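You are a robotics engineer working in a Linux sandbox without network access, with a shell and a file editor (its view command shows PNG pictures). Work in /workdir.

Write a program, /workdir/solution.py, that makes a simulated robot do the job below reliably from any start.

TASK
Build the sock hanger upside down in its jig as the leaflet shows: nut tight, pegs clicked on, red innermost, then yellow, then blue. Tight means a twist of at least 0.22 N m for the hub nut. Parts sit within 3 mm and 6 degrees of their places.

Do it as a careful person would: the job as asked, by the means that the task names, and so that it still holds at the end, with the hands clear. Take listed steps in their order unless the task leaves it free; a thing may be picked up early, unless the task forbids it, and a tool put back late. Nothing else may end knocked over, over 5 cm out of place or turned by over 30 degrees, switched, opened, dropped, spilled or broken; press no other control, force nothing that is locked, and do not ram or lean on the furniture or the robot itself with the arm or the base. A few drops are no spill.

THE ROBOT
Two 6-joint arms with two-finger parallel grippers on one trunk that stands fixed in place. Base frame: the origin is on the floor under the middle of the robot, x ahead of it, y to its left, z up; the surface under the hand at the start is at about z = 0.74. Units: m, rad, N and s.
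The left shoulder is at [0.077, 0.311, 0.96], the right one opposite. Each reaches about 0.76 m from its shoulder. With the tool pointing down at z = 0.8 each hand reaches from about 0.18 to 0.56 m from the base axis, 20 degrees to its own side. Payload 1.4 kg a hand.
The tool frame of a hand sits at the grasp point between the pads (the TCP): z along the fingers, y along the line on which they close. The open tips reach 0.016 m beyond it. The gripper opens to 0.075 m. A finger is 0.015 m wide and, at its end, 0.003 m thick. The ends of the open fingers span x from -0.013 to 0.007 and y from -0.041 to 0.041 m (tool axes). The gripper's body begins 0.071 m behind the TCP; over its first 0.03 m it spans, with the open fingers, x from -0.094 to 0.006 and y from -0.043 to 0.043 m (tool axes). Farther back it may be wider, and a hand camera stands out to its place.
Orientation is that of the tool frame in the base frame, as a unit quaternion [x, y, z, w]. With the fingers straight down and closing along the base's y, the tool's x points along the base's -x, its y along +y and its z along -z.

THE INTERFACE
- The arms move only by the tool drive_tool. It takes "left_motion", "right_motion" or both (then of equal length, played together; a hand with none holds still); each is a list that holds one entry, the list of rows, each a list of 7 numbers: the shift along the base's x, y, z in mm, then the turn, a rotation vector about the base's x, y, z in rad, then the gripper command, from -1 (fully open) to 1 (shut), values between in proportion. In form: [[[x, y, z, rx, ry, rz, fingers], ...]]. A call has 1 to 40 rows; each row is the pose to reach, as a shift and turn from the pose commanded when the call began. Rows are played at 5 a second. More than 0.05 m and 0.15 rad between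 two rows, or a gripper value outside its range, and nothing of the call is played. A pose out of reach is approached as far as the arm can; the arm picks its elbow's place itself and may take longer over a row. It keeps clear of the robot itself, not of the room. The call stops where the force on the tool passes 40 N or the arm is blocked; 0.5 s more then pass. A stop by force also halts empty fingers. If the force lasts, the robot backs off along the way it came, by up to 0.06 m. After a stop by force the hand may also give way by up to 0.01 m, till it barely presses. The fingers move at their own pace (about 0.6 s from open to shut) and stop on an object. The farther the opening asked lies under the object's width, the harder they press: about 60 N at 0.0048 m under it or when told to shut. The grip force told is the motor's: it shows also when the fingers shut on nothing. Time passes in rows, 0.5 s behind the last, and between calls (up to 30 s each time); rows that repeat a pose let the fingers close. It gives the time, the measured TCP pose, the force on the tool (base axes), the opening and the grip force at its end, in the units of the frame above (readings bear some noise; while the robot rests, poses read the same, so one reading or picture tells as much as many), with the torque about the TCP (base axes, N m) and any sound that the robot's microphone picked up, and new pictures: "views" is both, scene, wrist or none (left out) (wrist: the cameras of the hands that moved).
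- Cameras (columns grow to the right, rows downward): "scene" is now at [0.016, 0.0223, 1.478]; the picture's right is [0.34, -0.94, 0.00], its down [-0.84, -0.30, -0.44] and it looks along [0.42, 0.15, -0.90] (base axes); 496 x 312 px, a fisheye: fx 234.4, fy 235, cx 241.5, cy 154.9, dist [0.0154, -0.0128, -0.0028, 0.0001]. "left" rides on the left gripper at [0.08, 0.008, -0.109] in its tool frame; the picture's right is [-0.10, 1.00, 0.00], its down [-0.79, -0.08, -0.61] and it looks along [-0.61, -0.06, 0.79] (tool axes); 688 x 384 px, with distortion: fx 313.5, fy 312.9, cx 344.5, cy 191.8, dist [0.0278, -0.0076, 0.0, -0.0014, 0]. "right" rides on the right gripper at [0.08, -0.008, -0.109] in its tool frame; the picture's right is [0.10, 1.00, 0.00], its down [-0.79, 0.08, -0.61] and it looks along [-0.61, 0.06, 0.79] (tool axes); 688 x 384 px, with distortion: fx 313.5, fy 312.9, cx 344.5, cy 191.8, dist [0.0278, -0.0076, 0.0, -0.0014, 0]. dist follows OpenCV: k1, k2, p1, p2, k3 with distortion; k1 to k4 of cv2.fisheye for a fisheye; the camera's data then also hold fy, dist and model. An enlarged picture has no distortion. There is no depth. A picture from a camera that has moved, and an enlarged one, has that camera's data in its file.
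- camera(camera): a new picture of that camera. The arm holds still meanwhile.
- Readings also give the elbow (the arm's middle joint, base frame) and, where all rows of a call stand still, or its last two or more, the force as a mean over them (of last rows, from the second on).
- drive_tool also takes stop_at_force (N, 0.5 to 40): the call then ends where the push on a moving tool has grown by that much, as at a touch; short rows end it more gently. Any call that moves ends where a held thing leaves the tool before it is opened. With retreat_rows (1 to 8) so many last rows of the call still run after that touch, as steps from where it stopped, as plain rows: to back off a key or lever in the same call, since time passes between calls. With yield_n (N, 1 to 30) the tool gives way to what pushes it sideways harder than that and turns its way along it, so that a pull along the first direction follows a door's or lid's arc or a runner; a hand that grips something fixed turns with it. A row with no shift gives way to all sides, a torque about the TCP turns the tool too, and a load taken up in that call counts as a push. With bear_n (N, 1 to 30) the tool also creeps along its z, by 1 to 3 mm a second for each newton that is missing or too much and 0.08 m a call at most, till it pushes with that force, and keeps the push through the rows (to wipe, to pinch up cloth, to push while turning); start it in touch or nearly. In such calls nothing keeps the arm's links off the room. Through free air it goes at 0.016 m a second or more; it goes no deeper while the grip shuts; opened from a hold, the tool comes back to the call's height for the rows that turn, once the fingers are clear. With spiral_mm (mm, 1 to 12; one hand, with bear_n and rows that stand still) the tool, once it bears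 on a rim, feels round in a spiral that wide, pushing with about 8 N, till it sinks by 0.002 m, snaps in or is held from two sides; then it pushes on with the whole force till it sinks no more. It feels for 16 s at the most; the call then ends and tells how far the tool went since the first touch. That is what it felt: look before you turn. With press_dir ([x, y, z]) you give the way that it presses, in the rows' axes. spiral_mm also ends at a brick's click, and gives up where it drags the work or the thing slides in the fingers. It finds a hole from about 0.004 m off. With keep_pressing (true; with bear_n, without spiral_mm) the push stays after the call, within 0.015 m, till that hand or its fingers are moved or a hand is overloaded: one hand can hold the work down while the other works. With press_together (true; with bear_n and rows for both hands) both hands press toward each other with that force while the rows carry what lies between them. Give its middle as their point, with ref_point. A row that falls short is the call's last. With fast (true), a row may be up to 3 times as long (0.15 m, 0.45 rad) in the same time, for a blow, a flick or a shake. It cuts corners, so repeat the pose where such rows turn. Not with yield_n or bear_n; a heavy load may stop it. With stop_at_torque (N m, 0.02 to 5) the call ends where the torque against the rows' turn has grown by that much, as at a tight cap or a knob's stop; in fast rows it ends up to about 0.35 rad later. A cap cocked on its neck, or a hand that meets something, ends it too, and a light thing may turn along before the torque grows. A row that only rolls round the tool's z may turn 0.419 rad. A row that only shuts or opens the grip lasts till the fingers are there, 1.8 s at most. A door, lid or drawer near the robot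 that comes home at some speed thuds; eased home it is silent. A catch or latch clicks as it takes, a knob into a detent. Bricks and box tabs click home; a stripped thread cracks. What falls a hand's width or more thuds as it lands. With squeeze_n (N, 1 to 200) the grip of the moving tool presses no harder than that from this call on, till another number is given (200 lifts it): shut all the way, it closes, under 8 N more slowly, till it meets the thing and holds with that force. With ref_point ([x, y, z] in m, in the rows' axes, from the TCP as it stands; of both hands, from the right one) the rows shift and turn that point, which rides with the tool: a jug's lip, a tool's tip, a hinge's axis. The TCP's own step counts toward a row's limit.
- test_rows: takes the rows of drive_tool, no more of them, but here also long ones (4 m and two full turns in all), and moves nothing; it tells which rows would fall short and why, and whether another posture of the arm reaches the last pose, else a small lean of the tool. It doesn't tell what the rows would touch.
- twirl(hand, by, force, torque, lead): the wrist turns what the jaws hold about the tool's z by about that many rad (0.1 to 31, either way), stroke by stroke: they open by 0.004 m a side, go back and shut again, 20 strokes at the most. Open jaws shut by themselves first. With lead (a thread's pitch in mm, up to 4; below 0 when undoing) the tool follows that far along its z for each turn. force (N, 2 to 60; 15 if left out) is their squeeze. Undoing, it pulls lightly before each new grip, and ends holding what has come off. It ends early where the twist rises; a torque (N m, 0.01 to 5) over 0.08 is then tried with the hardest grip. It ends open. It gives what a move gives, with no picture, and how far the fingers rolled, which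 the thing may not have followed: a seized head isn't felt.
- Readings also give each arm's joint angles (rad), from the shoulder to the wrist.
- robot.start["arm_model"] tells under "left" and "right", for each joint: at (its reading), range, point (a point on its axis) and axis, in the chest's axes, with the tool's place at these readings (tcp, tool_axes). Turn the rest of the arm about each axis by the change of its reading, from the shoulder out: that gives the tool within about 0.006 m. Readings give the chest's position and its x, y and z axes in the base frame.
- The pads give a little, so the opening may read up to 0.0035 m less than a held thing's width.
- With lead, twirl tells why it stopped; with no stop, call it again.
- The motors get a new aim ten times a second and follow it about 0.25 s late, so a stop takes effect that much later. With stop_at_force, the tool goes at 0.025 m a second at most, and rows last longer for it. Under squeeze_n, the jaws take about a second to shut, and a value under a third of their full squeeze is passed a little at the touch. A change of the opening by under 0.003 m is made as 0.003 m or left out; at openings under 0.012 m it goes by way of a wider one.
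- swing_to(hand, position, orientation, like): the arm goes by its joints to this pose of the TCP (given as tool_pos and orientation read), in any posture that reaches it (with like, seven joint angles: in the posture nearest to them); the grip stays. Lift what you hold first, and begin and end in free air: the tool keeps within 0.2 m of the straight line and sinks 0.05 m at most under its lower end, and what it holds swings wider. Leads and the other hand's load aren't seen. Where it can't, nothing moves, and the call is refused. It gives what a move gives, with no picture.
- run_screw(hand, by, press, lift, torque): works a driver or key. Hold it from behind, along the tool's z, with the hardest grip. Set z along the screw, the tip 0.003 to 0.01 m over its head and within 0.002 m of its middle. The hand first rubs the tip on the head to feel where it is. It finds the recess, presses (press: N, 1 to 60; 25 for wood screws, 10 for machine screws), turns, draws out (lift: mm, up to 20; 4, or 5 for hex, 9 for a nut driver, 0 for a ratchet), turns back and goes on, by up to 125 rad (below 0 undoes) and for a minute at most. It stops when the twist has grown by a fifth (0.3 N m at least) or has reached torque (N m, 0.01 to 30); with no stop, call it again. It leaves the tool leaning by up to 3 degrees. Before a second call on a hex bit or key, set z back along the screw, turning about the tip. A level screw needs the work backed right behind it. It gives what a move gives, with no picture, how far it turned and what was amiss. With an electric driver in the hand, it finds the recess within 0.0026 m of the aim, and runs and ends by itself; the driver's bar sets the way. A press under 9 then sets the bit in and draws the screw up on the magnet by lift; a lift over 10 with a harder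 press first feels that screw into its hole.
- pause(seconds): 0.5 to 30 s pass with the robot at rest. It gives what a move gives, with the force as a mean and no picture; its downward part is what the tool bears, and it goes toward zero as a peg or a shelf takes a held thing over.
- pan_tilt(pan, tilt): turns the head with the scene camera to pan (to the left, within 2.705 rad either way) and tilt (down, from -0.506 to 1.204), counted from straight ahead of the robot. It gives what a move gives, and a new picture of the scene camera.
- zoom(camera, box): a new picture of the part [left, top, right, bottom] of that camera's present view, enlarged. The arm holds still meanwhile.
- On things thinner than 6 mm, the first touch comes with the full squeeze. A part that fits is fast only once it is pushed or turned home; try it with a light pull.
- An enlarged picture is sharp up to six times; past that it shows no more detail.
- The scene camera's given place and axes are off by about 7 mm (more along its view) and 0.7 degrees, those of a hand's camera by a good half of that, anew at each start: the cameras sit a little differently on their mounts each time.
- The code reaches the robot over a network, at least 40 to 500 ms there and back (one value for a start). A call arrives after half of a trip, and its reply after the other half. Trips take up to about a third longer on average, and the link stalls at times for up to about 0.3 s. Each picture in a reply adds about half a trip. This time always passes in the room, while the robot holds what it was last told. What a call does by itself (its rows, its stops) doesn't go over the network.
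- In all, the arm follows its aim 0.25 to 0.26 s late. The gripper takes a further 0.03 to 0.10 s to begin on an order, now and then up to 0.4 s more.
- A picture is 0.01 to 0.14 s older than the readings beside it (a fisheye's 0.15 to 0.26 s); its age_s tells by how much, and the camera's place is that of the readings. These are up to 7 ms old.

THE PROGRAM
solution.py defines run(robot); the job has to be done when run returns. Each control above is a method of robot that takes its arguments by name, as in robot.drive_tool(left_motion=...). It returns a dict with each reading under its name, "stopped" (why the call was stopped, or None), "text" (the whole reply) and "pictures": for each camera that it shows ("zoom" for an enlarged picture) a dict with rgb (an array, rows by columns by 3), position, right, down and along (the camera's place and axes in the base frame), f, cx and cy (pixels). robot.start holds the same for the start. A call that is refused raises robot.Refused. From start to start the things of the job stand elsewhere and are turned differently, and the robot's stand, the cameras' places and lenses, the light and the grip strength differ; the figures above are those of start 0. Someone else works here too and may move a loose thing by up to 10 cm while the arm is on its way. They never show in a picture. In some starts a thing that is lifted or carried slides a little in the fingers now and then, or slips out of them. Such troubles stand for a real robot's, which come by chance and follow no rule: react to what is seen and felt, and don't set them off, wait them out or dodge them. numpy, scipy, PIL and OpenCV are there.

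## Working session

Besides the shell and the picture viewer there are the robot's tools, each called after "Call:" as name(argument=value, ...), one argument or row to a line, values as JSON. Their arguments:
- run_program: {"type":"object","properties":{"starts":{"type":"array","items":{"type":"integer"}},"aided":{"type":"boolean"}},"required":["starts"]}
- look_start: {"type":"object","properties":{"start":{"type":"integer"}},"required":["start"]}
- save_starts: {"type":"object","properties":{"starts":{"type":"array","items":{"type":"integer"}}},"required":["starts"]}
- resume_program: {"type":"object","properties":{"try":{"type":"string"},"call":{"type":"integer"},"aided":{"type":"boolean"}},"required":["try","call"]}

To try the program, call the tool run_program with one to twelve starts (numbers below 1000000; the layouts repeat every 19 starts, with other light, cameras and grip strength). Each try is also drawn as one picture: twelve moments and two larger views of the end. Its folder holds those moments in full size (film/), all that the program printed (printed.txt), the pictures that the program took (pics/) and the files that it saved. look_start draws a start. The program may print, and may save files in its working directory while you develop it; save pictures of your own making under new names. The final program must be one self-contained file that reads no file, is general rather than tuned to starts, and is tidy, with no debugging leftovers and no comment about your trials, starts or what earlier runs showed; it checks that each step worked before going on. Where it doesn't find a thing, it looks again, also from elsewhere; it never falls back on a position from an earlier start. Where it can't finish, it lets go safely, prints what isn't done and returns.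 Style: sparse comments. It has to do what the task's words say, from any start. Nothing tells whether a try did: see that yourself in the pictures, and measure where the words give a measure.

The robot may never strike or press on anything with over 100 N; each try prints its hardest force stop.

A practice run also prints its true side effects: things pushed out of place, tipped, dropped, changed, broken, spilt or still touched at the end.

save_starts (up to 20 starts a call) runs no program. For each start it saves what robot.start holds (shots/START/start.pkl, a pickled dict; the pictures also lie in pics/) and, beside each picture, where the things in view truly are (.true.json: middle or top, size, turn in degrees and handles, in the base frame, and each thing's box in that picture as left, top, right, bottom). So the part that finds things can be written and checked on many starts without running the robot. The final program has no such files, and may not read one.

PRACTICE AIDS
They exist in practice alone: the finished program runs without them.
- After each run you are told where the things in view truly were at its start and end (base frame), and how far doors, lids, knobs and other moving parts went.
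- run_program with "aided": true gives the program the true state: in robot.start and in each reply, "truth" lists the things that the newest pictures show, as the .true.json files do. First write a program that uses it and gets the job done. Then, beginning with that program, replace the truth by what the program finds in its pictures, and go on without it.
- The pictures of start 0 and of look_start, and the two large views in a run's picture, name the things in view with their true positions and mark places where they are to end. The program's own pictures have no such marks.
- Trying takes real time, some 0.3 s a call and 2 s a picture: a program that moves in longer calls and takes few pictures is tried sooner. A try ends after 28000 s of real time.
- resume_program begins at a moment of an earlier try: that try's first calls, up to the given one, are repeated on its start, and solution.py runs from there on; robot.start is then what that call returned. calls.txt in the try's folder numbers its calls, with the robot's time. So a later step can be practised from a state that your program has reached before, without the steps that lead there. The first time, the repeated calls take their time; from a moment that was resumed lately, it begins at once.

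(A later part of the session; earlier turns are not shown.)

```bash
cd /workdir && cat src/g_cell.py src/h_hold.py
```

```text
# ---------------------------------------------------------------- the work cell

class Thing:
    def __init__(self, kind, T, rack=None):
        self.kind, self.model, self.name = kind, kind.model, kind.name
        self.T, self.rack = T, rack
        self.fixed = kind.name == 'jig'
        self.grasp = self.in_hand = self.doubt = None

    def solids(self):
        return [apply(self.T, s) for s in self.model.solids]


def looking(eye, target, roll):
    along = unit(target - eye)
    right = unit(np.cross(UP, along))
    return pose(eye, np.c_[right, np.cross(along, right), along]) @ turn(z=roll)


class Cell:
    def __init__(self, robot):
        self.robot = robot
        self.hands = [Hand(robot, side) for side in ('left', 'right')]
        self.things, self.jig, self.board = [], None, []
        self.scene_fix, self.active = np.eye(4), None

    def named(self, name, fixed):
        return [t for t in self.things if t.name == name and t.fixed == fixed]

    def missing(self):
        return {KINDS[name]: n - sum(t.name == name for t in self.things) for name, n in PARTS.items()}

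    def room(self, *without):
        return Room([s for t in self.things if t not in without for s in t.solids()] + self.board + TRUNK.solids)

    def scene_view(self):
        whole = Picture(self.robot.pan_tilt(pan=0.0, tilt=1.05)['pictures']['scene'])
        pictures = []
        for y in (0.55, 0.18, -0.18, -0.55):
            centre = whole.project(apply(inv(whole.told), [0.47, y, TABLE]))[0]
            centre = np.clip(centre, 70, [whole.w - 70, whole.h - 70]).astype(int).tolist()
            corners = [centre[0] - 70, centre[1] - 70, centre[0] + 70, centre[1] + 70]
            pictures.append(Picture(self.robot.zoom(camera='scene', box=corners)['pictures']['zoom']))
        return Survey(pictures, self.scene_fix @ pictures[0].told)

    def first_survey(self):
        survey = self.scene_view()
        foot = survey.board()
        found = survey.find({KINDS['jig']: 1})
        if not found:
            raise Trouble('the jig was not found')
        jig = Body(JIG, found[0][1], spread(50, 50, 0.1, 0.05, 0.05, 10))
        survey.bodies.pop()
        self.scene_fix = survey.register(jig)
        survey.explain(jig.parts, jig.T)
        self.jig = Thing(KINDS['jig'], flat(*jig.T[:2, 3], TABLE, wrap(yaw_of(jig.T), np.pi)))
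        self.things = [self.jig]
        if foot is not None:
            along = unit(foot[1] - foot[0])
            back = np.cross(UP, along) * np.sign(np.cross(UP, along)[0])
            ends = apply(self.scene_fix, foot + np.outer([-0.005, 0.005], along))
            self.board = [np.array([e + d * back + h * UP for e in ends
                                    for d, h in ((0, 0), (0.08, 0.33), (0.2, 0.33), (0.2, 0))])]
        self.collect(survey)

    def collect(self, survey):
        """Adds the things that are missing, as far as the survey shows them."""
        for kind, T in survey.find({KINDS['rack']: 2 - len(self.named('rack', False))}):
            rack = Thing(kind, T)
            self.things.append(rack)
            for place in RACK_PLACES:
                colour = survey.peg_colour(T @ place)
                if colour:
                    self.things.append(Thing(KINDS[colour + ' peg'], T @ place, rack))
        self.things += [Thing(kind, T) for kind, T in survey.find(self.missing())]

    def survey_again(self):
        """Keeps the loose things that still lie where they did, and looks for the others."""
        self.use(None)
        survey = self.scene_view()
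        survey.board()
        survey.register(self.structure())
        survey.explain(self.structure().parts, np.eye(4))
        for rack in self.named('rack', False):
            pegs = [t for t in self.things if t.rack is rack]
            kind = Kind('rack', RACK, rack.kind.paints, [(0, 0, 360)], [(PEG, inv(rack.T) @ t.T) for t in pegs])
            if not survey.confirms(kind, rack.T):
                for _, T in survey.find({kind: 1}):
                    for t in pegs + [rack]:
                        t.T = T @ inv(rack.T) @ t.T
        self.things = [t for t in self.things if t.fixed or t.rack or t.model is RACK or survey.confirms(t.kind, t.T)]
        self.collect(survey)
        show_survey(survey, self.things)  # DEBUG

    def bulk(self, hand):
        """Points on the hand and its load, in the tool's frame."""
        load = [apply(hand.held.in_hand, SKINS[hand.held.model])] if hand.held else []
        return np.vstack([hand_skin(max(hand.opening, 0.01))] + load)

    def rise(self, hand, height):
        hand.follow(hand.line(shift(z=height) @ hand.tool()) or [hand.raised(hand.q, height)], 0.015)

    def go(self, hand, q):
        if q is None:
            raise Trouble('a pose is out of reach')
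        room, points = self.room(), self.bulk(hand)
        if room.depth(apply(hand.tool(), points), SNUG) > 0:
            self.rise(hand, min(0.1, room.depth(apply(hand.tool(), points), CLOSE) + 0.005))
        path = room.route(hand, q, points)
        if path is None:
            raise Trouble('no clear way was found')
        if hand.follow(path, 0.045):
            raise Lost(f'the {hand.side} arm was stopped on its way')

    def use(self, hand):
        """One arm works at a time; the other waits aside."""
        if self.active not in (None, hand):
            self.go(self.active, PARKED)
        if hand not in (None, self.active):
            hand.rest_here()
        self.active = hand

    def structure(self, *without):
        return Body([(t.model, t.T) for t in self.things if t.fixed and t not in without], np.eye(4))

    def fingers(self, hand, **options):
        return Body(hand.parts(), inv(hand.lens), rides=True, **options)

    def others(self, near, *without):
        """What may hide a part of the view."""
        return Body([(t.model, t.T) for t in self.things if not t.fixed and t not in without
                     and np.linalg.norm(t.T[:2, 3] - near[:2]) < 0.25], np.eye(4), weight=0)

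    def viewpoints(self, hand, count):
        """Joint poses, unlike each other, from which the hand's camera sees the jig."""
        room, points, options = self.room(), hand_skin(FULL_OPEN), []
        target = self.jig.T[:3, 3] + 0.06 * UP
        home = np.arctan2(*(hand.chain.points[0] - target)[1::-1])
        for far, side, rise, roll in product((0.28, 0.33), (0, -0.4, 0.4, -0.8, 0.8), (0.75, 0.55, 0.95), (0, -0.3, 0.3)):
            eye = apply(pose(target) @ turn(z=home + side) @ turn(y=-rise), [far, 0, 0])
            tool = looking(eye, target, roll) @ turn(x=-0.12) @ inv(hand.lens)
            q = hand.solve(tool, slack=0.1) if room.depth(apply(tool, points), WIDE) < -0.01 else None
            if q is not None and abs(q[4] - np.pi / 2) < 0.8:
                options.append(q)
        chosen = options[:1]
        while 0 < len(chosen) < min(count, len(options)):
            chosen.append(max(options, key=lambda q: min(np.linalg.norm(q - c) for c in chosen)))
        return chosen

    def find_fingers(self, hand):
        """Measures where the camera sits on the hand."""
        cov = moved_spread(spread(4, 4, 4, 0.4, 0.4, 0.4), hand.lens)
        for opening, zoom in ((FULL_OPEN, 1.5), (0.02, 2.0)):
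            hand.set_grip(opening)
            picture = hand.picture(apply(inv(hand.lens), [0, 0, -0.005]), zoom)
            body = Body(hand.parts()[:2], inv(hand.lens), cov, rides=True)
            if opening == FULL_OPEN:
                body.T = inv(slide(picture, np.eye(4), [body], [body], 30)) @ body.T
            for _ in range(2):
                fit([picture], np.eye(4), np.eye(6), [body])
            if body.match > 0.3:
                hand.lens, cov = inv(body.T), 3 * body.post
            log('  fingers', hand.lens[:3, 3] / MM, rotvec(inv(hand.told_lens) @ hand.lens) / DEG, round(body.match, 2))  # DEBUG
            show(picture, np.eye(4), [body], 'fingers')  # DEBUG
        hand.set_grip(FULL_OPEN)

    def sight_jig(self, hand):
        """Corrects the hand's calibration by a view of the jig."""
        picture, jig = hand.picture(), self.structure()
        bodies = [jig, self.fingers(hand, weight=0), self.others(self.jig.T[:3, 3])]
        expected, cov = hand.camera()[0], hand.camera_spread()
        rng = np.random.default_rng(0)
        for attempt in range(14):
            camera = expected @ twist(rng.multivariate_normal(np.zeros(6), cov) * min(attempt, 1.5))
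            camera = camera @ slide(picture, camera, bodies, [jig], 70)
            camera = fit([picture], camera, 4 * cov, bodies, (40, 30, 22, 16, 12, 8), expected)[0]
            camera, seen_cov = fit([picture], camera, cov, bodies, (7, 5, 4, 3, 3), expected)
            if jig.match > 0.62:
                break
        log('  jig', mmdeg(untwist(inv(expected) @ camera)), round(jig.match, 2), round(jig.seen), attempt)  # DEBUG
        show(picture, camera, bodies, 'jig')  # DEBUG
        if jig.match > 0.62:
            hand.learn(camera, seen_cov)
        return jig.match > 0.62

    def calibrate(self, hand):
        good = 0
        for q in self.viewpoints(hand, 8):
            self.go(hand, q)
            good += self.sight_jig(hand)
            if good == 4:
                break
        if good < 2:
            raise Trouble(f'the {hand.side} hand could not make out the jig')


# ---------------------------------------------------------------- picking up and putting down

def in_frame(cov, frame, T):
    """A covariance of the pose T, given along the axes of another frame."""
    return moved_spread(cov, inv(T) @ frame)


def draw_from(rng, cov, scale=1.0):
    return twist(scale * rng.multivariate_normal(np.zeros(6), cov))


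def surprise(T, prior, cov):
    v = untwist(inv(prior) @ T)
    return v @ np.linalg.solve(cov, v)


def slipping(thing, mm, degrees):
    """How a held thing may have shifted: it slides along the pads, and a round one rolls between them."""
    cov = in_frame(spread(mm, 0.3, mm, 0.5, degrees, 0.5), shift(z=0.009), thing.in_hand)
    return cov + spread(0, 0, 0, 0, 0, 2 * degrees * (thing.model in (HOOK, HUB)))


class Handler(Cell):
    def look(self, hand, subjects, movers, close=None, rough=False):
        """Fits the camera, the subjects (bodies that stand for the movers) and what the hand holds to new pictures."""
        pictures = [hand.picture()]
        expected, cov = hand.camera()[0], hand.camera_spread()
        if close is not None:
            pictures.append(hand.picture(apply(inv(expected), close), 2.6))
        bodies = subjects + [self.structure(*movers), self.fingers(hand, weight=0), self.others(hand.tool()[:3, 3], *movers)]
        held = self.find_held(hand, pictures, expected, bodies) if hand.held else None
        bodies += [held] if held else []
        best, rng, scores = None, np.random.default_rng(0), []
        for attempt in range(12):
            scale = min(1, 0.5 * max(0, attempt - 1))
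            camera = expected @ draw_from(rng, cov, 1.5 * scale)
            for b in subjects:
                b.T = b.prior @ draw_from(rng, b.cov, scale)
                if rough:
                    self.slide_body(pictures[0], camera, bodies, b, 45)
            if rough or attempt:
                camera = fit(pictures[:1], camera, 2 * cov, bodies, (24, 18, 12, 9), expected)[0]
            camera, seen_cov = fit(pictures, camera, cov, bodies, (10, 7, 5, 4, 3, 3), expected)
            shown = [b for b in bodies if b.seen > 15]
            scores.append(sum((b.match - 0.3) * b.seen for b in shown) - 0.3 * surprise(camera, expected, cov))
            if scores[-1] == max(scores):
                best = camera, seen_cov, [dict(vars(b)) for b in bodies]
            if all(b.match > 0.62 for b in shown) or sum(s > 0.97 * max(scores) for s in scores) > 2:
                break
        camera, seen_cov, states = best
        for b, state in zip(bodies, states):
            vars(b).update(state)
        log('  look', mmdeg(untwist(inv(expected) @ camera)), ' '.join(f'{b.match:.2f}/{b.seen:.0f}' for b in bodies if b.weight), attempt,  # DEBUG
            *[mmdeg(untwist(inv(b.prior) @ b.T)) for b in subjects])  # DEBUG
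        for p in pictures: show(p, camera, bodies, 'look')  # DEBUG
        if all(b.match > 0.45 for b in bodies if b.seen > 15):
            hand.learn(camera, seen_cov)
        if held:
            log('    held', mmdeg(untwist(inv(hand.held.in_hand) @ hand.lens @ held.T)), 'sd', mmdeg(np.sqrt(np.diag(held.post))))  # DEBUG
            hand.held.in_hand = hand.lens @ held.T
        return pictures, camera, bodies

    def slide_body(self, picture, camera, bodies, body, span):
        """Shifts a body, level, to where its edges fit best."""
        centre = np.mean([apply(body.T @ T, m.centre) for m, T in body.parts], axis=0)
        ray = camera[:3, :3] @ apply(inv(camera @ slide(picture, camera, bodies, [body], span)), centre)
        body.T = pose(camera[:3, 3] + ray * (centre[2] - camera[2, 3]) / ray[2] - centre) @ body.T

    def find_held(self, hand, pictures, camera, bodies):
        """The held thing as a body that rides with the camera; it is searched for if it has slid."""
        thing = hand.held
        rng, found = np.random.default_rng(0), []
        for attempt in range(25):
            size = min(attempt, 6)
            body = Body(thing.model, inv(hand.lens) @ thing.in_hand, slipping(thing, 1 + 1.5 * size, 2 + 3 * size), rides=True)
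            around = [body, self.fingers(hand, weight=0)]
            if attempt:
                body.T = body.prior @ draw_from(rng, body.cov, 0.7 * (attempt > 1))
                fit(pictures[:1], camera, np.eye(6), around, (30, 22, 16, 12, 9))
            fit(pictures, camera, np.eye(6), around, (10, 7, 5, 4, 3))
            found.append(((body.match - 0.3) * body.seen, body))
            if body.match > 0.58:
                break
        body = max(found, key=lambda f: f[0])[1]
        if attempt: log('    slid?', attempt, round(body.match, 2), round(found[0][1].match, 2))  # DEBUG
        return body

    def find_loose(self, hand, thing, rough):
        """Looks at a thing from close by; a peg in a rack is found by way of its rack."""
        group = [t for t in self.things if thing.rack and thing.rack in (t, t.rack)] or [thing]
        centre = np.mean([apply(t.T, t.model.centre) for t in group], axis=0)
        frame = pose(np.r_[centre[:2], TABLE])
        doubt = spread(10, 10, 0.3, 0.2, 0.2, 3) if rough else spread(2, 2, 0.3, 0.2, 0.2, 2)
        body = Body([(t.model, inv(frame) @ t.T) for t in group], frame, doubt)
        pictures, camera, bodies = self.look(hand, [body], group, rough=rough)
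        if body.match < 0.45 and (rough or body.seen > 15):
            raise Lost(f'the {thing.name} is not where it was')
        for t in group:
            t.T = body.T @ inv(frame) @ t.T
        if rough and thing.model is ARM:
            rivals = [Body(ARM, thing.T @ shift(x=x * MM) @ turn(*a * thing.T[2, :3]), spread(8, 1, 1, 0.3, 0.3, 0.3))
                      for x, a in product(range(-90, 91, 15), (0, np.pi))]
            for rival in rivals:
                fit(pictures, camera, EXACT, [rival] + bodies[2:], (12, 7, 4))
            best = max(rivals, key=lambda b: (b.match - 0.4) * b.seen)
            if np.linalg.norm(untwist(inv(thing.T) @ best.T) * [1, 1, 1, 0.1, 0.1, 0.1]) > 6 * MM and best.match > body.match:
                log('  RIVAL', mmdeg(untwist(inv(thing.T) @ best.T)), best.match, body.match)  # DEBUG
                thing.T = best.T
                raise Trouble('an arm lies otherwise than it seemed')

    def move(self, hand, *goals, pace=0.015):
        path = hand.line(*goals)
        if path is None:
            raise Trouble('a pose is out of reach')
        if hand.follow(path, pace):
            raise Lost(f'the {hand.side} arm was stopped on its way')

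    def hover(self, hand, thing, grasp):
        way = station(hand, self.room(thing), thing.T, grasp, thing.model, slack=0)
        if way is None:
            raise Trouble(f'the {thing.name} cannot be taken as planned')
        return shift(z=way[1]) @ thing.T @ grasp.T

    def approach(self, hand, thing, grasp):
        """Comes over the thing, looking first from a height at which nothing can be in the way."""
        hover, points = self.hover(hand, thing, grasp), hand_skin(grasp.opening)
        lack = max(0, TABLE + CRUISE - apply(hover, points)[:, 2].min())
        lookout = hover @ shift(z=lack / hover[2, 2])
        q = hand.solve(lookout, slack=0.02) if self.room().depth(apply(lookout, points), CLOSE) < 0 else None
        self.go(hand, hand.raised(hand.solve(hover, slack=-0.1), lack) if q is None else q)
        self.find_loose(hand, thing, True)
        hover = self.hover(hand, thing, grasp)
        if np.linalg.norm(hover[:3, 3] - hand.tool()[:3, 3]) > 0.04:
            self.go(hand, hand.solve(hover, slack=-0.1))
            self.find_loose(hand, thing, False)
            hover = self.hover(hand, thing, grasp)
        return hover

    def pick(self, hand, thing, grasp):
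        hand.grip = 1 - 2 * grasp.opening / FULL_OPEN
        hover = self.approach(hand, thing, grasp)
        height = hover[2, 3] - (thing.T @ grasp.T)[2, 3]
        self.move(hand, shift(z=-0.008) @ hover, thing.T @ grasp.T)
        log('  down', mmdeg(untwist(inv(thing.T @ grasp.T) @ hand.tool())))  # DEBUG
        for _ in range(3):
            hand.align(np.eye(4), thing.T @ grasp.T, (1.5, 1.0, 1.3, 2, 2, 2), 6)
            self.find_loose(hand, thing, False)
            miss = untwist(inv(thing.T @ grasp.T) @ hand.tool())
            log('  at grasp', mmdeg(miss), hand.nudges)  # DEBUG
            if np.abs(miss[:3]).max() < 2.5 * MM:
                break
        hand.set_grip(0)
        off = untwist(inv(hand.tool()) @ thing.T @ grasp.T) * [1, 0, 1, 0, 1, 0]
        log('  gripped', hand.opening / MM, mmdeg(off))  # DEBUG
        if abs(hand.opening + 1.2 * MM - grasp.width) > 3.5 * MM:
            hand.set_grip(grasp.opening)
            self.rise(hand, height)
            raise Lost(f'the {thing.name} was not caught')
        self.things.remove(thing)
        thing.grasp, thing.in_hand, thing.rack = grasp, twist(off) @ inv(grasp.T), None
        hand.held = thing
        self.rise(hand, height)

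    def carry(self, hand, goal):
        self.go(hand, hand.solve(goal @ inv(hand.held.in_hand), slack=0))

    def peephole(self, hand, hover, spot):
        """The nearest pose to the hovering one from which neither the hand nor its load hides the spot."""
        thing, room = hand.held, self.room()
        points = np.vstack([hand_skin(hand.opening), apply(thing.in_hand, SKINS[thing.model])])
        marks = spot + np.vstack([circle(5, 0, n=6), circle(5, -9, n=6)]) * MM
        for far, way, rise in product((0, 0.012, 0.024, 0.036, 0.05), np.arange(8) * np.pi / 4, (0, 0.02)):
            T = shift(far * np.cos(way), far * np.sin(way), rise) @ hover
            tool = T @ inv(thing.in_hand)
            back = inv(tool @ hand.lens)
            X = apply(back, marks)
            placed = [(thing.model, back @ T)] + [(m, back @ tool @ offset) for m, offset in hand.parts()]
            if (np.abs(X[:, :2] / X[:, 2:]) < (0.9, 0.56)).all() and unhidden(X, placed).all() \
                    and room.depth(apply(tool, points), CLOSE) < 0 and hand.solve(tool, hand.q) is not None:
                return T
        return hover

    def aim_at(self, hand, goal, mouth, lift, gap, tolerance):
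        """Holds the thing's mouth a gap over where it will engage, on the arc along which the shoulder lowers it."""
        target = shift(z=lift) @ goal @ pose(mouth)
        way = hand.sinking(target[:3, 3])[0]
        frame = pose(target[:3, 3] - gap * way, turn(*np.cross(UP, -unit(way)))[:3, :3] @ goal[:3, :3])
        point = hand.held.in_hand @ pose(mouth, goal[:3, :3].T @ frame[:3, :3])
        before = untwist(inv(frame) @ hand.tool() @ point)
        if np.linalg.norm(before[:2]) > 8 * MM:
            self.move(hand, shift(z=0.008) @ frame @ inv(point), frame @ inv(point), pace=0.012)
        elif np.linalg.norm(before[:3]) > 5 * MM:
            self.move(hand, frame @ inv(point), pace=0.012)
        hand.align(point, frame, tolerance, 10)
        log('  aim', mmdeg(before), '->', mmdeg(untwist(inv(frame) @ hand.tool() @ point)), hand.nudges)  # DEBUG
        return np.abs(before / np.repeat([MM, DEG], 3) / tolerance).max()

    def offset(self, hand, goal):
        return untwist(inv(goal) @ hand.tool() @ hand.held.in_hand)

    def height(self, hand, goal, mouth):
        return apply(hand.tool() @ hand.held.in_hand, mouth)[2] - apply(goal, mouth)[2]

    def sink(self, hand, goal, mouth, height):
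        """Lowers the held thing by the shoulder alone till its mouth is so high over the goal, or meets something."""
        q = hand.q.copy()
        q[1] += hand.sinking(apply(hand.tool() @ hand.held.in_hand, mouth))[1] * (self.height(hand, goal, mouth) - height)
        rest, push = hand.leading(np.zeros(6)), hand.leading(np.eye(6)[1])
        first = hand.q + rest + 0.8 * (push - rest)
        hand.play([first + (q + push - first) * k / 4 for k in (0, 1, 2, 3, 4, 4)])
        log('  sunk', mmdeg(self.offset(hand, goal)), hand.force)  # DEBUG

    def press(self, hand, goal, mouth, height, force):
        hand.push(shift(z=height) @ goal @ inv(hand.held.in_hand), apply(goal, mouth), -force * UP)
        log('  pressed', force, mmdeg(self.offset(hand, goal)), hand.force)  # DEBUG
        return self.height(hand, goal, mouth)

    def let_go(self, hand):
        thing = hand.held
        hand.relax()
        thing.T, hand.held = hand.tool() @ thing.in_hand, None
        self.things.append(thing)
        hand.set_grip(thing.grasp.opening)

    def lay_down(self, hand, T, height):
        thing = hand.held
        self.carry(hand, shift(z=height) @ T)
        self.move(hand, shift(z=3 * MM) @ T @ inv(thing.in_hand))
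        hand.align(thing.in_hand, T, (4, 4, 4, 2, 2, 2), 2)
        if thing.model is PEG:
            self.press(hand, T, np.zeros(3), 0, 1)
        self.let_go(hand)
        self.rise(hand, height)
```

```bash
cd /workdir && cat src/i_job.py src/z_debug.py
```

```text
# ---------------------------------------------------------------- planning the moves

class Seat:
    """How a part goes on: its mouth engages so many mm above its place, and the hand comes in from `rise` mm above."""

    def __init__(self, mouth, lift, rise, tolerance, doubt):
        self.mouth, self.lift, self.rise = np.array(mouth) * MM, lift * MM, rise * MM
        self.tolerance, self.doubt = np.array(tolerance), spread(*doubt)


SEATS = {HOOK: Seat((0, 0, -63), 63, 80, (1.2, 0.7, 2.5, 1, 1.5, 1), (0.8, 0.6, 0.15, 0.2, 0.2, 1)),
         HUB: Seat((0, 0, 0), 28, 44, (0.45, 0.45, 2, 1, 1, 0.8), (0.7, 0.7, 0.15, 0.3, 0.3, 2)),
         ARM: Seat((ARM_HOLE, 0, 0), 10, 28, (0.5, 0.5, 2, 1.2, 0.8, 0.5), (0.5, 0.5, 0.15, 0.4, 0.1, 0.2)),
         NUT: Seat((0, 0, 0), 12, 30, (0.45, 0.45, 2, 0.8, 0.8, 10), (0.5, 0.5, 0.3, 0.3, 0.3, 1)),
         PEG: Seat((0, 0, 0), 9, 26, (0.5, 0.5, 2, 1.2, 1.2, 1.5), (0.5, 0.5, 0.3, 0.5, 0.5, 2))}
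Way = namedtuple('Way', 'cost height which')


class Planner(Handler):
    def __init__(self, robot):
        super().__init__(robot)
        self.tried = Counter()
        self.rng = np.random.default_rng(0)

    def holds(self, model, makeshift=False):
        return list(product(self.hands, GRASPS[model] + MAKESHIFTS.get(model, []) * makeshift))

    def stations(self, room, model, poses, holds, rise=0.03):
        """The best way for each hand and grasp that can serve one of the poses."""
        found = {}
        for hand, grasp in holds:
            ways = [Way(*way, k) for k, T in enumerate(poses) for way in [station(hand, room, T, grasp, model, rise)] if way]
            if ways:
                found[hand, grasp] = min(ways)
        return found

    def picks(self, thing, makeshift=False):
        ways = self.stations(self.room(thing), thing.model, alike(thing.model, thing.T), self.holds(thing.model, makeshift))
        return {hold: way._replace(cost=way.cost + hold[1].cost + 0.5 * self.tried[hold]) for hold, way in ways.items()}

    def blind(self, hand, grasp, model):
        """Whether the hand's camera misses the mouth of a part that is held this way."""
        back = inv(grasp.T @ hand.lens)
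        X = apply(back, [SEATS[model].mouth - 0.004 * UP])
        return abs(X[0, 1] / X[0, 2]) > 0.58 or not unhidden(X, [(m, back @ grasp.T @ T) for m, T in hand.parts(grasp.width)])[0]

    def choose(self, things, puts):
        """Pairs things with places, whose stations are given; returns the next thing, place, hold and pick, or None."""
        picks = [self.picks(t) for t in things]
        costs, holds = np.full((len(picks), len(puts)), 50.0), {}
        for (i, pick), (j, put) in product(enumerate(picks), enumerate(puts)):
            for hold in filter(put.get, pick):
                cost = pick[hold].cost + put[hold].cost + 0.7 * self.blind(*hold, things[i].model)
                if cost < costs[i, j]:
                    costs[i, j], holds[i, j] = cost, hold
        pairs = [p for p in zip(*linear_sum_assignment(costs)) if p in holds]
        if not pairs:
            return None
        i, j = min(pairs, key=lambda p: (holds[p][0] is not self.active, -costs[p]))
        return things[i], j, holds[i, j], picks[i][holds[i, j]]

    def take(self, thing, hold, way):
        thing.T = alike(thing.model, thing.T)[way.which]
        self.tried[hold] += 1
        self.use(hold[0])
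        self.pick(hold[0], thing, hold[1])

    def free_spots(self, thing, room, count):
        """Poses in which to let the thing go on a bare part of the table, each with the pose that it will come to."""
        upright = thing.kind.rests[0][0]
        rests = [(T, T) for T, _ in thing.kind.rests] if thing.model in (HOOK, PEG) else [(upright, upright)]
        if thing.model is ARM:
            rests += [(shift(z=0.007) @ resting(ARM, roll), upright) for roll in (-30, 30)]
        for k in range(count):
            x, y, yaw = self.rng.uniform((0.22, -0.55, 0), (0.56, 0.55, 2 * np.pi))
            T, settled = (flat(x, y, TABLE, yaw) @ rest for rest in rests[k % len(rests)])
            if room.depth(apply(T, SKINS[thing.model]) * [1, 1, 0] + (TABLE + 1.4 * WIDE) * UP, WIDE) < 0:
                yield T, settled

    def detour(self, thing, puts):
        """Lays a thing down so that it can be taken in a way that brings it to one of the places."""
        model, room = thing.model, self.room(thing)
        picks = dict(sorted(self.picks(thing, True).items(), key=lambda pick: pick[1])[:40])
        useful = [hold for hold in self.holds(model) if any(hold in put for put in puts)]
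        options = []
        for T, settled in self.free_spots(thing, room, 1500 if picks else 0):
            first = self.stations(room, model, alike(model, T), picks)
            if first:
                hold = min(first, key=lambda h: first[h].cost + picks[h].cost)
                then = [way.cost + h[1].cost + min(put[h].cost for put in puts if h in put)
                        for h, way in self.stations(room, model, alike(model, settled), useful).items()]
                risk = (T is not settled and not np.allclose(T, settled)) + (model is PEG and lean_of(T) < 0.1)
                cost = picks[hold].cost + first[hold].cost + 2 * risk + (min(then) + 3 / len(then) if then else 50)
                options.append((cost, hold, alike(model, T)[first[hold].which], first[hold].height, settled))
            if sum(o[0] < 50 for o in options) > 12:
                break
        if not options:
            return False
        cost, hold, T, height, settled = min(options, key=lambda o: o[0])
        log('DETOUR', thing.name, hold[0].side, round(cost, 1), T[:3, 3] / MM, 'lean', lean_of(T) / DEG, len(options))  # DEBUG
        self.take(thing, hold, picks[hold])
        self.lay_down(hold[0], T, height)
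        thing.T = settled
        return True

    def put_aside(self, hand):
        """Lays down what the hand holds, however it sits in the fingers."""
        thing, room = hand.held, self.room()
        grasp = Grasp(inv(thing.in_hand), thing.grasp.width / MM, 10, 0)
        options = [(way[0] + 2 * np.linalg.norm(U[:2, 3] - hand.tool()[:2, 3]) + 2 * (not np.allclose(T, settled)), U, way[1])
                   for T, settled in self.free_spots(thing, room, 600) for U in alike(thing.model, T)[:4]
                   for way in [station(hand, room, U, grasp, thing.model)] if way]
        if not options:
            raise Trouble(f'there is no place to lay the {thing.name} down')
        self.lay_down(hand, *min(options, key=lambda o: o[0])[1:])


# ---------------------------------------------------------------- the job

HOOK_LEVEL, HUB_LEVEL, ARM_LEVEL, TOP_LEVEL = (TABLE + z * MM for z in (78, 83, 87, 99))
PITCH = 1.25 * MM
NUT_TWIST = 0.42
HOPS = [(0, 0)] * 2 + [p[:2] for p in circle(1.3, 0, n=5)] + [p[:2] for p in circle(2.4, 0, n=5)]


def quarter(k):
    return turn(z=k * np.pi / 2)


class Job(Planner):
    def prepare(self):
        for hand in self.hands:
            self.find_fingers(hand)
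            hand.follow([PARKED])
        self.first_survey()
        for hand in self.hands[::-1]:
            self.use(hand)
            self.calibrate(hand)

    # ------------------------------------------------------------ where the parts go

    def on_stem(self, z, yaw):
        return flat(*apply(self.named('hook', True)[0].T, [0, 0, 0.03])[:2], z, yaw)

    def arm_place(self, hub, k):
        cradle = apply(self.jig.T @ quarter(k), [0.16, 0, 0])
        pins = [apply(hub.T @ quarter(j), np.array([HUB_PIN, 0, 14]) * MM) for j in range(4)]
        pin = min(pins, key=lambda p: np.linalg.norm(p - cradle))
        return flat(*pin[:2], ARM_LEVEL, np.arctan2(*(cradle - pin)[1::-1])) @ shift(x=-ARM_HOLE * MM)

    def peg_place(self, arm, stud, k):
        return flat(*apply(arm.T, np.array([stud, 0, 20]) * MM)[:2], TOP_LEVEL, yaw_of(arm.T)) @ quarter(k)

    def places(self, name):
        """For each place of such a part: the part under it, and functions that give its equivalent poses."""
        yaws = yaw_of(self.jig.T) + np.arange(4) * np.pi / 2
        if name == 'hook':
            return [(None, [partial(flat, *self.jig.T[:2, 3], HOOK_LEVEL, yaw) for yaw in yaws[::2]])]
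        if name == 'hub':
            return [(hook, [partial(self.on_stem, HUB_LEVEL, yaw) for yaw in yaws]) for hook in self.named('hook', True)]
        if name == 'arm':
            return [(hub, [partial(self.arm_place, hub, k)]) for hub in self.named('hub', True) for k in range(4)]
        if name == 'nut':
            poses = [partial(self.on_stem, TOP_LEVEL, yaw_of(T)) for T in alike(NUT, np.eye(4))]
            return [(hook, poses) for hook in self.named('hook', True)]
        stud = STUDS[PEG_COLOURS.index(name.split()[0])]
        return [(arm, [partial(self.peg_place, arm, stud, k) for k in (0, 2)]) for arm in self.named('arm', True)]

    # ------------------------------------------------------------ putting a part on

    def look_at_seat(self, hand, base, close=None):
        """Measures the part that the next one goes on."""
        if base is None:
            self.look(hand, [], [], close)
            return
        body = Body(base.model, base.T, base.doubt)
        self.look(hand, [body], [base], close)
        if body.match > 0.45:
            base.T, base.doubt = body.T, body.post + 0.05 * SEATS[base.model].doubt

    def engage(self, hand, place, base, height):
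        """Brings the held part's mouth onto what it goes on, and presses it home."""
        model = hand.held.model
        seat = SEATS[model]
        for attempt, hop in enumerate(HOPS):
            def aim(ease):
                return self.aim_at(hand, shift(*np.array(hop) * MM) @ place(), seat.mouth, seat.lift, (3 + ease) * MM, ease * seat.tolerance)

            if base:
                base.doubt = SEATS[base.model].doubt
            spot = apply(shift(z=seat.lift) @ place(), seat.mouth)
            if attempt < 2:
                hover = shift(z=height) @ place()
                peep = attempt or model in (HUB, NUT)
                self.carry(hand, self.peephole(hand, hover, spot) if peep else hover)
                self.look_at_seat(hand, base, spot if peep else None)
            aim(3)
            for _ in range(3):
                self.look_at_seat(hand, base, spot)
                if aim(1) < 4:
                    break
            self.sink(hand, place(), seat.mouth, seat.lift - 4 * MM)
            if self.click_on(hand, place()) if model is PEG else self.slide_on(hand, place()):
                return
            log('  MISSED')  # DEBUG
            self.rise(hand, max(0.012, seat.lift + 6 * MM - self.height(hand, place(), seat.mouth)))
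        raise Trouble(f'the {hand.held.name} would not go on')

    def slide_on(self, hand, goal):
        model = hand.held.model
        seat = SEATS[model]
        sunk = seat.lift - self.press(hand, goal, seat.mouth, seat.lift - 6 * MM, 2)
        if model is NUT:
            return sunk > 2.3 * MM
        return sunk > 3.5 * MM and self.press(hand, goal, seat.mouth, 0, 3) < 4.5 * MM

    def click_on(self, hand, goal):
        for force, height in ((7, 3), (14, -2), (21, -2), (27, -2), (33, -2)):
            left = self.press(hand, goal, np.zeros(3), height * MM, force)
            aside = np.linalg.norm(self.offset(hand, goal)[:2])
            if 'snap' in hand.reply['text']:
                return True
            if aside > 4 * MM or left > (7.2 if aside < 1.7 * MM else 5.5) * MM:
                return False
        return left < 0

    def check(self, hand, thing, goal):
        """Looks whether a part that has been let go sits in its place."""
        body = Body(thing.model, goal, spread(1, 1, 2, 2, 2, 3))
        self.look(hand, [body], [thing], apply(goal, thing.model.centre))
        off, thing.T = untwist(inv(goal) @ body.T), body.T
        log('  PLACED', thing.name, mmdeg(off), round(body.match, 2), round(body.seen), truth(thing))  # DEBUG
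        if body.match < 0.4:
            raise Lost(f'the {thing.name} did not stay in its place')
        if off[2] > (4 if thing.model is HOOK else 2.2) * MM or np.abs(off[:2]).max() > 3.5 * MM or np.abs(off[3:5]).max() > 4.5 * DEG:
            raise Trouble(f'the {thing.name} does not sit right')
        sure = SEATS[thing.model].doubt * 4
        thing.T, thing.fixed = goal @ twist(sure @ np.linalg.solve(sure + body.post, off) * [1, 1, 0, 0, 0, 1]), True

    def mount(self, name, places):
        model, room = KINDS[name].model, self.room()
        if not self.named(name, False):
            raise Lost(f'no {name} was found')
        puts = [self.sweeps(room, [f() for f in poses]) if model is NUT else
                self.stations(room, model, [f() for f in poses], self.holds(model), SEATS[model].rise) for _, poses in places]
        plan = self.choose(self.named(name, False), puts)
        if plan is None:
            if not any(self.detour(thing, puts) for thing in self.named(name, False)):
                raise Lost(f'the {name} lies where it cannot be taken')
            return
        thing, j, hold, pick = plan
        hand, put, (base, poses) = hold[0], puts[j][hold], places[j]
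        first, span = put.which if model is NUT else (put.which, 0)
        place = poses[first]
        log('MOUNT', name, hand.side, 'from', thing.T[:2, 3] / MM, 'to', place()[:2, 3] / MM, 'costs %.1f %.1f' % (pick.cost, put.cost), 'at', hold[1].T[:3, 3] / MM, 'tilt', round(np.arccos(-hold[1].T[2, 2]) / DEG))  # DEBUG
        self.take(thing, hold, pick)
        self.engage(hand, place, base, put.height)
        clicked = model is PEG and 'snap' in hand.reply['text']
        self.let_go(hand)
        if model is NUT:
            self.screw_down(hand, thing, yaw_of(place()), span)
        self.rise(hand, 0.035)
        if clicked:
            thing.T, thing.fixed = place(), True
        else:
            self.check(hand, thing, place())
        self.tried[hold] -= 1
        del places[j]

    # ------------------------------------------------------------ the nut

    def sweeps(self, room, poses):
        """Ways to work the nut; each tells at which pose its stroke begins, and how long that is."""
        found = {}
        for hand, grasp in self.holds(NUT):
            ways = [station(hand, room, T, grasp, NUT, SEATS[NUT].rise) for T in poses] * 2
            rolls = [way and hand.solve(T @ grasp.T)[5] for way, T in zip(ways, poses * 2)]
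            options = [Way(max(w[0] for w in ways[k:k + n + 1]) + 20 / n, ways[k][1], (k, n * 2 * np.pi / len(poses)))
                       for k, n in product(range(len(poses)), range(3, 13))
                       if all(ways[k:k + n + 1]) and np.abs(np.diff(rolls[k:k + n + 1])).max() < 1]
            if options:
                found[hand, grasp] = min(options)
        return found

    def arc(self, hand, nut, yaws, drop=0.0):
        """Joint way points that take the fingers round the nut."""
        path, q = [], hand.q
        for yaw, z in np.linspace((yaws[0], 0), (yaws[1], -drop), 2 + int(abs(yaws[1] - yaws[0]) / 0.055)):
            q = hand.solve(flat(*nut.T[:3, 3] + z * UP, yaw) @ nut.grasp.T, q, slack=-0.02)
            if q is None:
                raise Trouble('a pose is out of reach')
            path.append(q)
        return path

    def come_round(self, hand, nut, yaw, span, to):
        """Opens the fingers, which stand somewhere on the stroke, and turns them to another yaw."""
        middle = yaw - span / 2
        now = middle + wrap(yaw_of(hand.tool() @ inv(nut.grasp.T)) - middle)
        log('  stroke', round((yaw - now) / DEG), 'opening', hand.opening, mmdeg(untwist(inv(flat(*nut.T[:3, 3], now)) @ hand.tool() @ inv(nut.grasp.T))))  # DEBUG
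        hand.relax()
        hand.set_grip(nut.grasp.opening, squeeze_n=200)
        hand.follow(self.arc(hand, nut, (now, to)), 0.04)

    def tighten(self, hand, nut, yaw, span):
        """Turns on in small steps with the hardest grip, till the wrist's give shows the twist."""
        hand.align(np.eye(4), flat(*nut.T[:3, 3], yaw) @ nut.grasp.T, (1, 1, 1.2, 1.5, 1.5, 5), 4)
        hand.set_grip(0)
        path = self.arc(hand, nut, (yaw, yaw - span))
        for before, q in zip(path, path[1:]):
            lead = hand.leading(np.where(np.abs(q - before) > 0.004, q - before, 0))
            hand.play([q + lead] * 2)
            torque = STIFFNESS[5] * abs(q[5] - hand.q[5])
            log('  twist', round(torque, 2), hand.reply[hand.side + '_wrist_torque'], hand.opening)  # DEBUG
            if torque > NUT_TWIST:
                return True
        return False

    def screw_down(self, hand, nut, yaw, span):
        nut.T = self.on_stem(min(nut.T[2, 3], TOP_LEVEL + 8 * MM), 0)
        last = np.inf
        for stroke in range(int(70 / span)):
            drop = min(PITCH * span / (2 * np.pi), nut.T[2, 3] - TOP_LEVEL)
            hand.set_grip(0, squeeze_n=14)
            stopped = hand.follow(self.arc(hand, nut, (yaw, yaw - span), drop), 0.033, push=-2.5 * UP, stop_at_torque=0.1)
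            nut.T[2, 3] -= drop
            self.come_round(hand, nut, yaw, span, yaw)
            if stopped or stroke % 3 == 0:
                body = Body(NUT, nut.T, spread(1, 1, 3, 2, 2, 1))
                self.look(hand, [body], [nut], nut.T[:3, 3])
                if body.match < 0.4 or lean_of(body.T) > 5 * DEG:
                    self.rise(hand, 0.035)
                    raise Lost('the nut did not stay on the stem')
                z = body.T[2, 3]
                log('  nut z', round((z - TOP_LEVEL) / MM, 2), truth(nut))  # DEBUG
                nut.T = flat(*body.T[:2, 3], max(z, TOP_LEVEL), 0)
                if z < TOP_LEVEL + 1.2 * MM and (stopped or z > last - 0.4 * MM):
                    tight = self.tighten(hand, nut, yaw, min(span, 0.9))
                    if tight:
                        hand.relax()
                        hand.set_grip(nut.grasp.opening)
                        return
                    self.come_round(hand, nut, yaw, span, yaw)
                last = z
        raise Trouble('the nut does not get tight')

    # ------------------------------------------------------------ the whole of it

    def recover(self, trouble):
        if self.active and self.active.held:
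            self.put_aside(self.active)
        if isinstance(trouble, Lost):
            self.survey_again()

    def mount_all(self, name):
        places, trouble = self.places(name), None
        places = [p for p in places if all(np.linalg.norm(t.T[:2, 3] - p[1][0]()[:2, 3]) > 0.01 for t in self.named(name, True))]  # DEBUG
        for _ in range(len(places) + 10):
            if not places:
                return
            try:
                if trouble:
                    self.recover(trouble)
                self.mount(name, places)
                trouble = None
            except Trouble as new:
                trouble = new
                log('TROUBLE', type(new).__name__, new)  # DEBUG
            save(self, self.robot.calls)  # DEBUG
        if places:
            raise trouble or Trouble(f'a {name} could not be brought to its place')

    def stand_clear(self):
        for _ in range(3):
            try:
                self.recover(None)
                return self.use(None)
            except (Trouble, self.robot.Refused) as trouble:
                print(f'While clearing the hands: {trouble}.')


def run(robot):
    robot = Counted(robot)  # DEBUG
    job = Job(robot)
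    try:
        job.prepare()
        save(job, robot.calls)  # DEBUG
        for name in PARTS:
            job.mount_all(name)
        print('The sock hanger is built.')
    except (Trouble, robot.Refused) as trouble:
        left = [f'{n - len(job.named(name, True))} x {name}' for name, n in PARTS.items() if len(job.named(name, True)) < n]
        print(f'Stopped because {trouble}. Not fitted: {", ".join(left)}.')
    job.stand_clear()
    last_look(job)  # DEBUG
import pickle,json,time,os
np.set_printoptions(precision=2, suppress=True, linewidth=200)
def mmdeg(v): return np.round(np.array(v)/np.repeat([MM,DEG],3),2)
SHOWN=[0]; ROBOT=[None]; T_REAL=time.time()
def overlay(picture,camera,bodies):
    im=picture.rgb[:,:,::-1].copy()
    ws=[b.weight for b in bodies]
    for b in bodies: b.weight=1
    for b,e,w in zip(bodies,edge_points(picture,camera,bodies),ws):
        b.weight=w
        if not len(e): continue
        M=b.in_camera(camera); d=e[:,3:6]*e[:,6:]*.25
        for p,q in zip(picture.project(apply(M,e[:,:3]-d)),picture.project(apply(M,e[:,:3]+d))):
            cv2.line(im,tuple((p*16).astype(int)),tuple((q*16).astype(int)),(0,255,0) if b.cov is not None else (255,0,255) if w else (200,200,0),1,cv2.LINE_AA,4)
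    return im
def _ids():
    ids={id(m):k for k,m in dict(JIG=JIG,HOOK=HOOK,HUB=HUB,ARM=ARM,NUT=NUT,PEG=PEG,RACK=RACK,PALM=PALM).items()}
    ids.update({id(m):f'F{k}' for k,m in FINGERS.items()})
    ids.update({id(k):'K'+n for n,k in KINDS.items()})
    return ids
def dump(o,path):
    ids=_ids()
    class P(pickle.Pickler):
        def persistent_id(s,o):
            if isinstance(o,type) and globals().get(o.__name__) is o and o.__module__==Job.__module__: return 'C'+o.__name__
            if isinstance(o,Counted): return 'ROBOT0'
            if isinstance(o,Picture): return 'P%d'%getattr(o,'index',-1)
            if isinstance(o,dict) and 'pictures' in o: return 'D%f'%o.get('clock',0)
            return ids.get(id(o))
    with open(path,'wb') as f: P(f).dump(o)
def undump(path,robot=None,pic=lambda k:k):
    class U(pickle.Unpickler):
        def persistent_load(s,k):
            if k=='ROBOT0': return robot
            if k in globals(): return globals()[k]
            return KINDS[k[1:]] if k[0]=='K' else FINGERS[int(k[1:])] if k[0]=='F' else pic(int(k[1:])) if k[0]=='P' else {'clock':float(k[1:])} if k[0]=='D' else globals()[k[1:]]
    return U(open(path,'rb')).load()
def show(picture,camera,bodies,name):
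    SHOWN[0]+=1
    os.makedirs('d',exist_ok=True)
    dump((picture,camera,bodies),f'd/{SHOWN[0]:03d}.pkl')
def log(*a):
    with open('log.txt','a') as f: print(f'[{ROBOT[0].calls if ROBOT[0] else 0}/{SHOWN[0]}]',*a,file=f)
def trace(hand,steps,options):
    with open('trace.txt','a') as f: print(json.dumps(dict(call=ROBOT[0].calls,side=hand.side,aims=np.round(steps[-4:],4).tolist(),n=len(steps),q0=hand.before.round(4).tolist(),q=hand.q.round(4).tolist(),f=hand.force.tolist(),tq=hand.reply[hand.side+'_wrist_torque'],grip=hand.grip,op=hand.opening,t=hand.reply['clock'],o=str(options),held=hand.held.name if hand.held else '',by=__import__('sys')._getframe(2).f_code.co_name)),file=f)
def truth(thing=None,near=None):
    L=[t for t in ROBOT[0].truth if thing is None or thing.name.split()[-1] in t['name'].split()[-1]]
    if not L: return ''
    c=apply(thing.T,thing.model.centre) if near is None else near
    t=min(L,key=lambda t:np.linalg.norm(t['centre']-c)); return f"TRUE {t['centre']} yaw {t['yaw']} tilt {t['tilt']} mine {np.round(c*1000,1)}"
def save(job,name):
    dump(job,f'state_{name}.pkl'); log('SAVED',name,'call',job.robot.calls,'sim',job.robot.clock,'real',round(time.time()-T_REAL),'cpu',round(time.process_time()))
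def restore(robot,path):
    job=undump(path,robot); job.robot=robot
    for h in job.hands: h.robot=robot
    return job
class Counted:
    def __init__(s,r,calls=0): s.r=r; s.calls=calls; s.start=r.start; s.Refused=r.Refused; s.truth=[]; s.clock=0; s.pics=0; ROBOT[0]=s
    def __getattr__(s,k):
        f=getattr(s.r,k)
        def g(**a):
            x=f(**a); s.calls+=1; s.clock=x.get('clock',s.clock)
            if x.get('truth'): s.truth=x['truth']['things'] if isinstance(x['truth'],dict) else x['truth']
            for p in x.get('pictures',{}).values(): p['index']=s.pics; s.pics+=1; open('npics','w').write(str(s.pics))
            t=[l for l in x.get('text','').split('\n') if l and not l.startswith(('clock','left_','right_','chest','head','left joints','right joints'))]
            if t and k not in ('camera','zoom','pan_tilt'): log('    TEXT',k,t)
            return x
        return g
def show_survey(survey,things):
    im=overlay(survey.view,survey.camera,[Body(t.model,t.T) for t in things])
    cv2.imwrite(f'survey_{ROBOT[0].calls}.jpg',im)
def last_look(job):
    job.robot.pan_tilt(pan=0.0,tilt=1.05)
    p=Picture(job.robot.camera(camera='scene')['pictures']['scene']); u,v=p.project(apply(inv(p.told),job.jig.T[:3,3]+.11*UP))[0].astype(int).tolist()
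    cv2.imwrite('end.jpg',job.robot.zoom(camera='scene',box=[u-65,v-60,u+65,v+60])['pictures']['zoom']['rgb'][:,:,::-1])
    save(job,'end')
```

```bash
cd /workdir; cat ed.py see.py sv.py feas.py; ls; ls runs | tail -30; ls runs/028* | head -30
```

```text
def sub(f,a,b):
    f='/workdir/src/'+f+'.py'; s=open(f).read(); assert s.count(a)==1,(f,a,s.count(a)); open(f,'w').write(s.replace(a,b))
def between(f,a,b,new):
    f='/workdir/src/'+f+'.py'; s=open(f).read(); i=s.index(a); j=s.index(b,i) if b else len(s); open(f,'w').write(s[:i]+new+s[j:])
"""see.py RUN COLS SCALE n n n ... -> v/a.jpg (overlays of logged looks); n suffix r = raw"""
from dev import *
_log=log
exec(open('/workdir/src/z_debug.py').read()); log=_log
def rundir(r): return sorted(glob.glob(f'/workdir/runs/{r}*'))[0] if not r.startswith('/') else r
def looked(r,n):
    d=rundir(r); files=sorted(glob.glob(d+'/pics/*.png'),key=lambda f:int(f.split('/')[-1].split('_')[0])); files=files[-int(open(d+'/npics').read()):]
    return undump(f'{d}/d/{n:03d}.pkl',None,lambda k:load(files[k]))
if __name__=='__main__':
    ims=[]
    for a in sys.argv[4:]:
        p,c,b=looked(sys.argv[1],int(a.rstrip('r'))); im=p.rgb[:,:,::-1].copy() if a[-1]=='r' else overlay(p,c,b)
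        s=float(sys.argv[3]); im=cv2.resize(im,None,fx=s,fy=s,interpolation=cv2.INTER_AREA); cv2.putText(im,a,(3,14),0,.45,(0,255,255),1); ims.append(im)
    tile(ims,'/workdir/v/a.jpg',int(sys.argv[2]))
import sys; sys.path.insert(0,'/workdir')
from dev import *
import dev
def survey_offline(d):
    c,pics=offline(d)
    c.scene_view=lambda: Survey(pics,c.scene_fix@pics[0].told)
    c.first_survey()
    pickle.dump(dict(things=[(t.name,t.T) for t in c.things],board=c.board),open(d+'/survey.pkl','wb'))
    print(d,{k.name:n for k,n in c.missing().items() if n})
for d in sys.argv[1:]: survey_offline(d)
"""Dry run of the planner with an ideal robot (no vision)."""
from dev import *
import dev,traceback
np.set_printoptions(precision=1)
V='-v' in sys.argv
def dry(d):
    c,_=offline(d); out=[]; rows=[0]
    def lg(*a):
        if V: print(*a)
        if a[0]=='MOUNT': out.append(f"{a[1][0]}:{a[2][0]}{a[-1]}")
        if a[0] in('DETOUR','TROUBLE'): out.append('<'+' '.join(map(str,a))+'>')
    dev.log=lg; dev.truth=lambda *a:''; dev.save=lambda *a:0; c.robot.calls=0; c.robot.Refused=KeyError
    def play(s,aims,**o):
        rows[0]+=len(aims)+4; s.before=s.q; s.aim=aims[-1]; s.q=np.clip(aims[-1],s.chain.low,s.chain.high)
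        s.opening=(1-s.grip)/2*FULL_OPEN if s.grip<1 else s.w; s.reply={'text':'snap'}
    Hand.rest_here=lambda s:0; Hand.play=play; Hand.pressing=lambda s,*a:np.zeros(6)
    for h in c.hands: h.lead[:]=0
    def look(hand,subjects,movers,close=None,rough=False):
        for b in subjects: b.match,b.seen,b.post=1,100,b.cov*.1
    c.look=look; c.find_loose=lambda *a:0; c.survey_again=lambda:c.use(None)
    pick=c.pick
    def pk(h,t,g): h.w=g.width; pick(h,t,g)
    c.pick=pk
    def sd(hand,nut,yaw,span):
        nut.T=c.on_stem(TOP_LEVEL,0); c.arc(hand,nut,(yaw,yaw-span)); out.append(f'span{span/DEG:.0f}')
    c.screw_down=sd
    return c,out,rows
if __name__=='__main__':
  print({k:len(GRASPS[m]) for k,m in dict(hook=HOOK,hub=HUB,nut=NUT,arm=ARM,peg=PEG).items()})
  for d in sys.argv[1:]:
    if d=='-v': continue
    t0=time.time(); c,out,rows=dry(d)
    try:
        for n in PARTS: c.mount_all(n)
    except Trouble as e: out.append('FAILED '+str(e))
    print(d[9:],' '.join(out)[:700],'sim',rows[0]//5,'cpu',round(time.time()-t0),flush=True)
ana1.pkl
ana1.py
ana2.py
ana3.py
base.py
build.py
bundle.py
bundle2.py
cal.py
dbg.py
dev.py
drift.py
ed.py
feas.py
fitfin.py
fitjig.py
fitjig2.py
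fitparts.py
fitpeg.py
jigfit.pkl
jigfit2.pkl
lay.py
lay19.py
mont.py
nutfeas.py
pics
runs
see.py
shots
solution.py
src
st.py
start0
sv.py
t
tr.py
v
014_start8
014_start9
015_start11
015_start12
016_start11
017_start11
018_start11
019_start11
020_start11
021_start11
022_start11
023_start11
024_start11
025_start11
026_start11
027_start13
027_start14
027_start16
028_start17
028_start18
028_start19
028_start21
028_start22
028_start24
028_start26
028_start27
028_start32
028_start33
028_start34
028_start39
runs/028_start17:
calls.txt
d
end.jpg
film
film.png
log.txt
npics
pics
printed.txt
solution.py
state_158.pkl
state_36.pkl
state_42.pkl
state_61.pkl
state_77.pkl
state_91.pkl
state_end.pkl
survey_48.jpg
survey_68.jpg
survey_83.jpg
survey_97.jpg
trace.txt

runs/028_start18:
calls.txt
d
end.jpg
film
film.png
```

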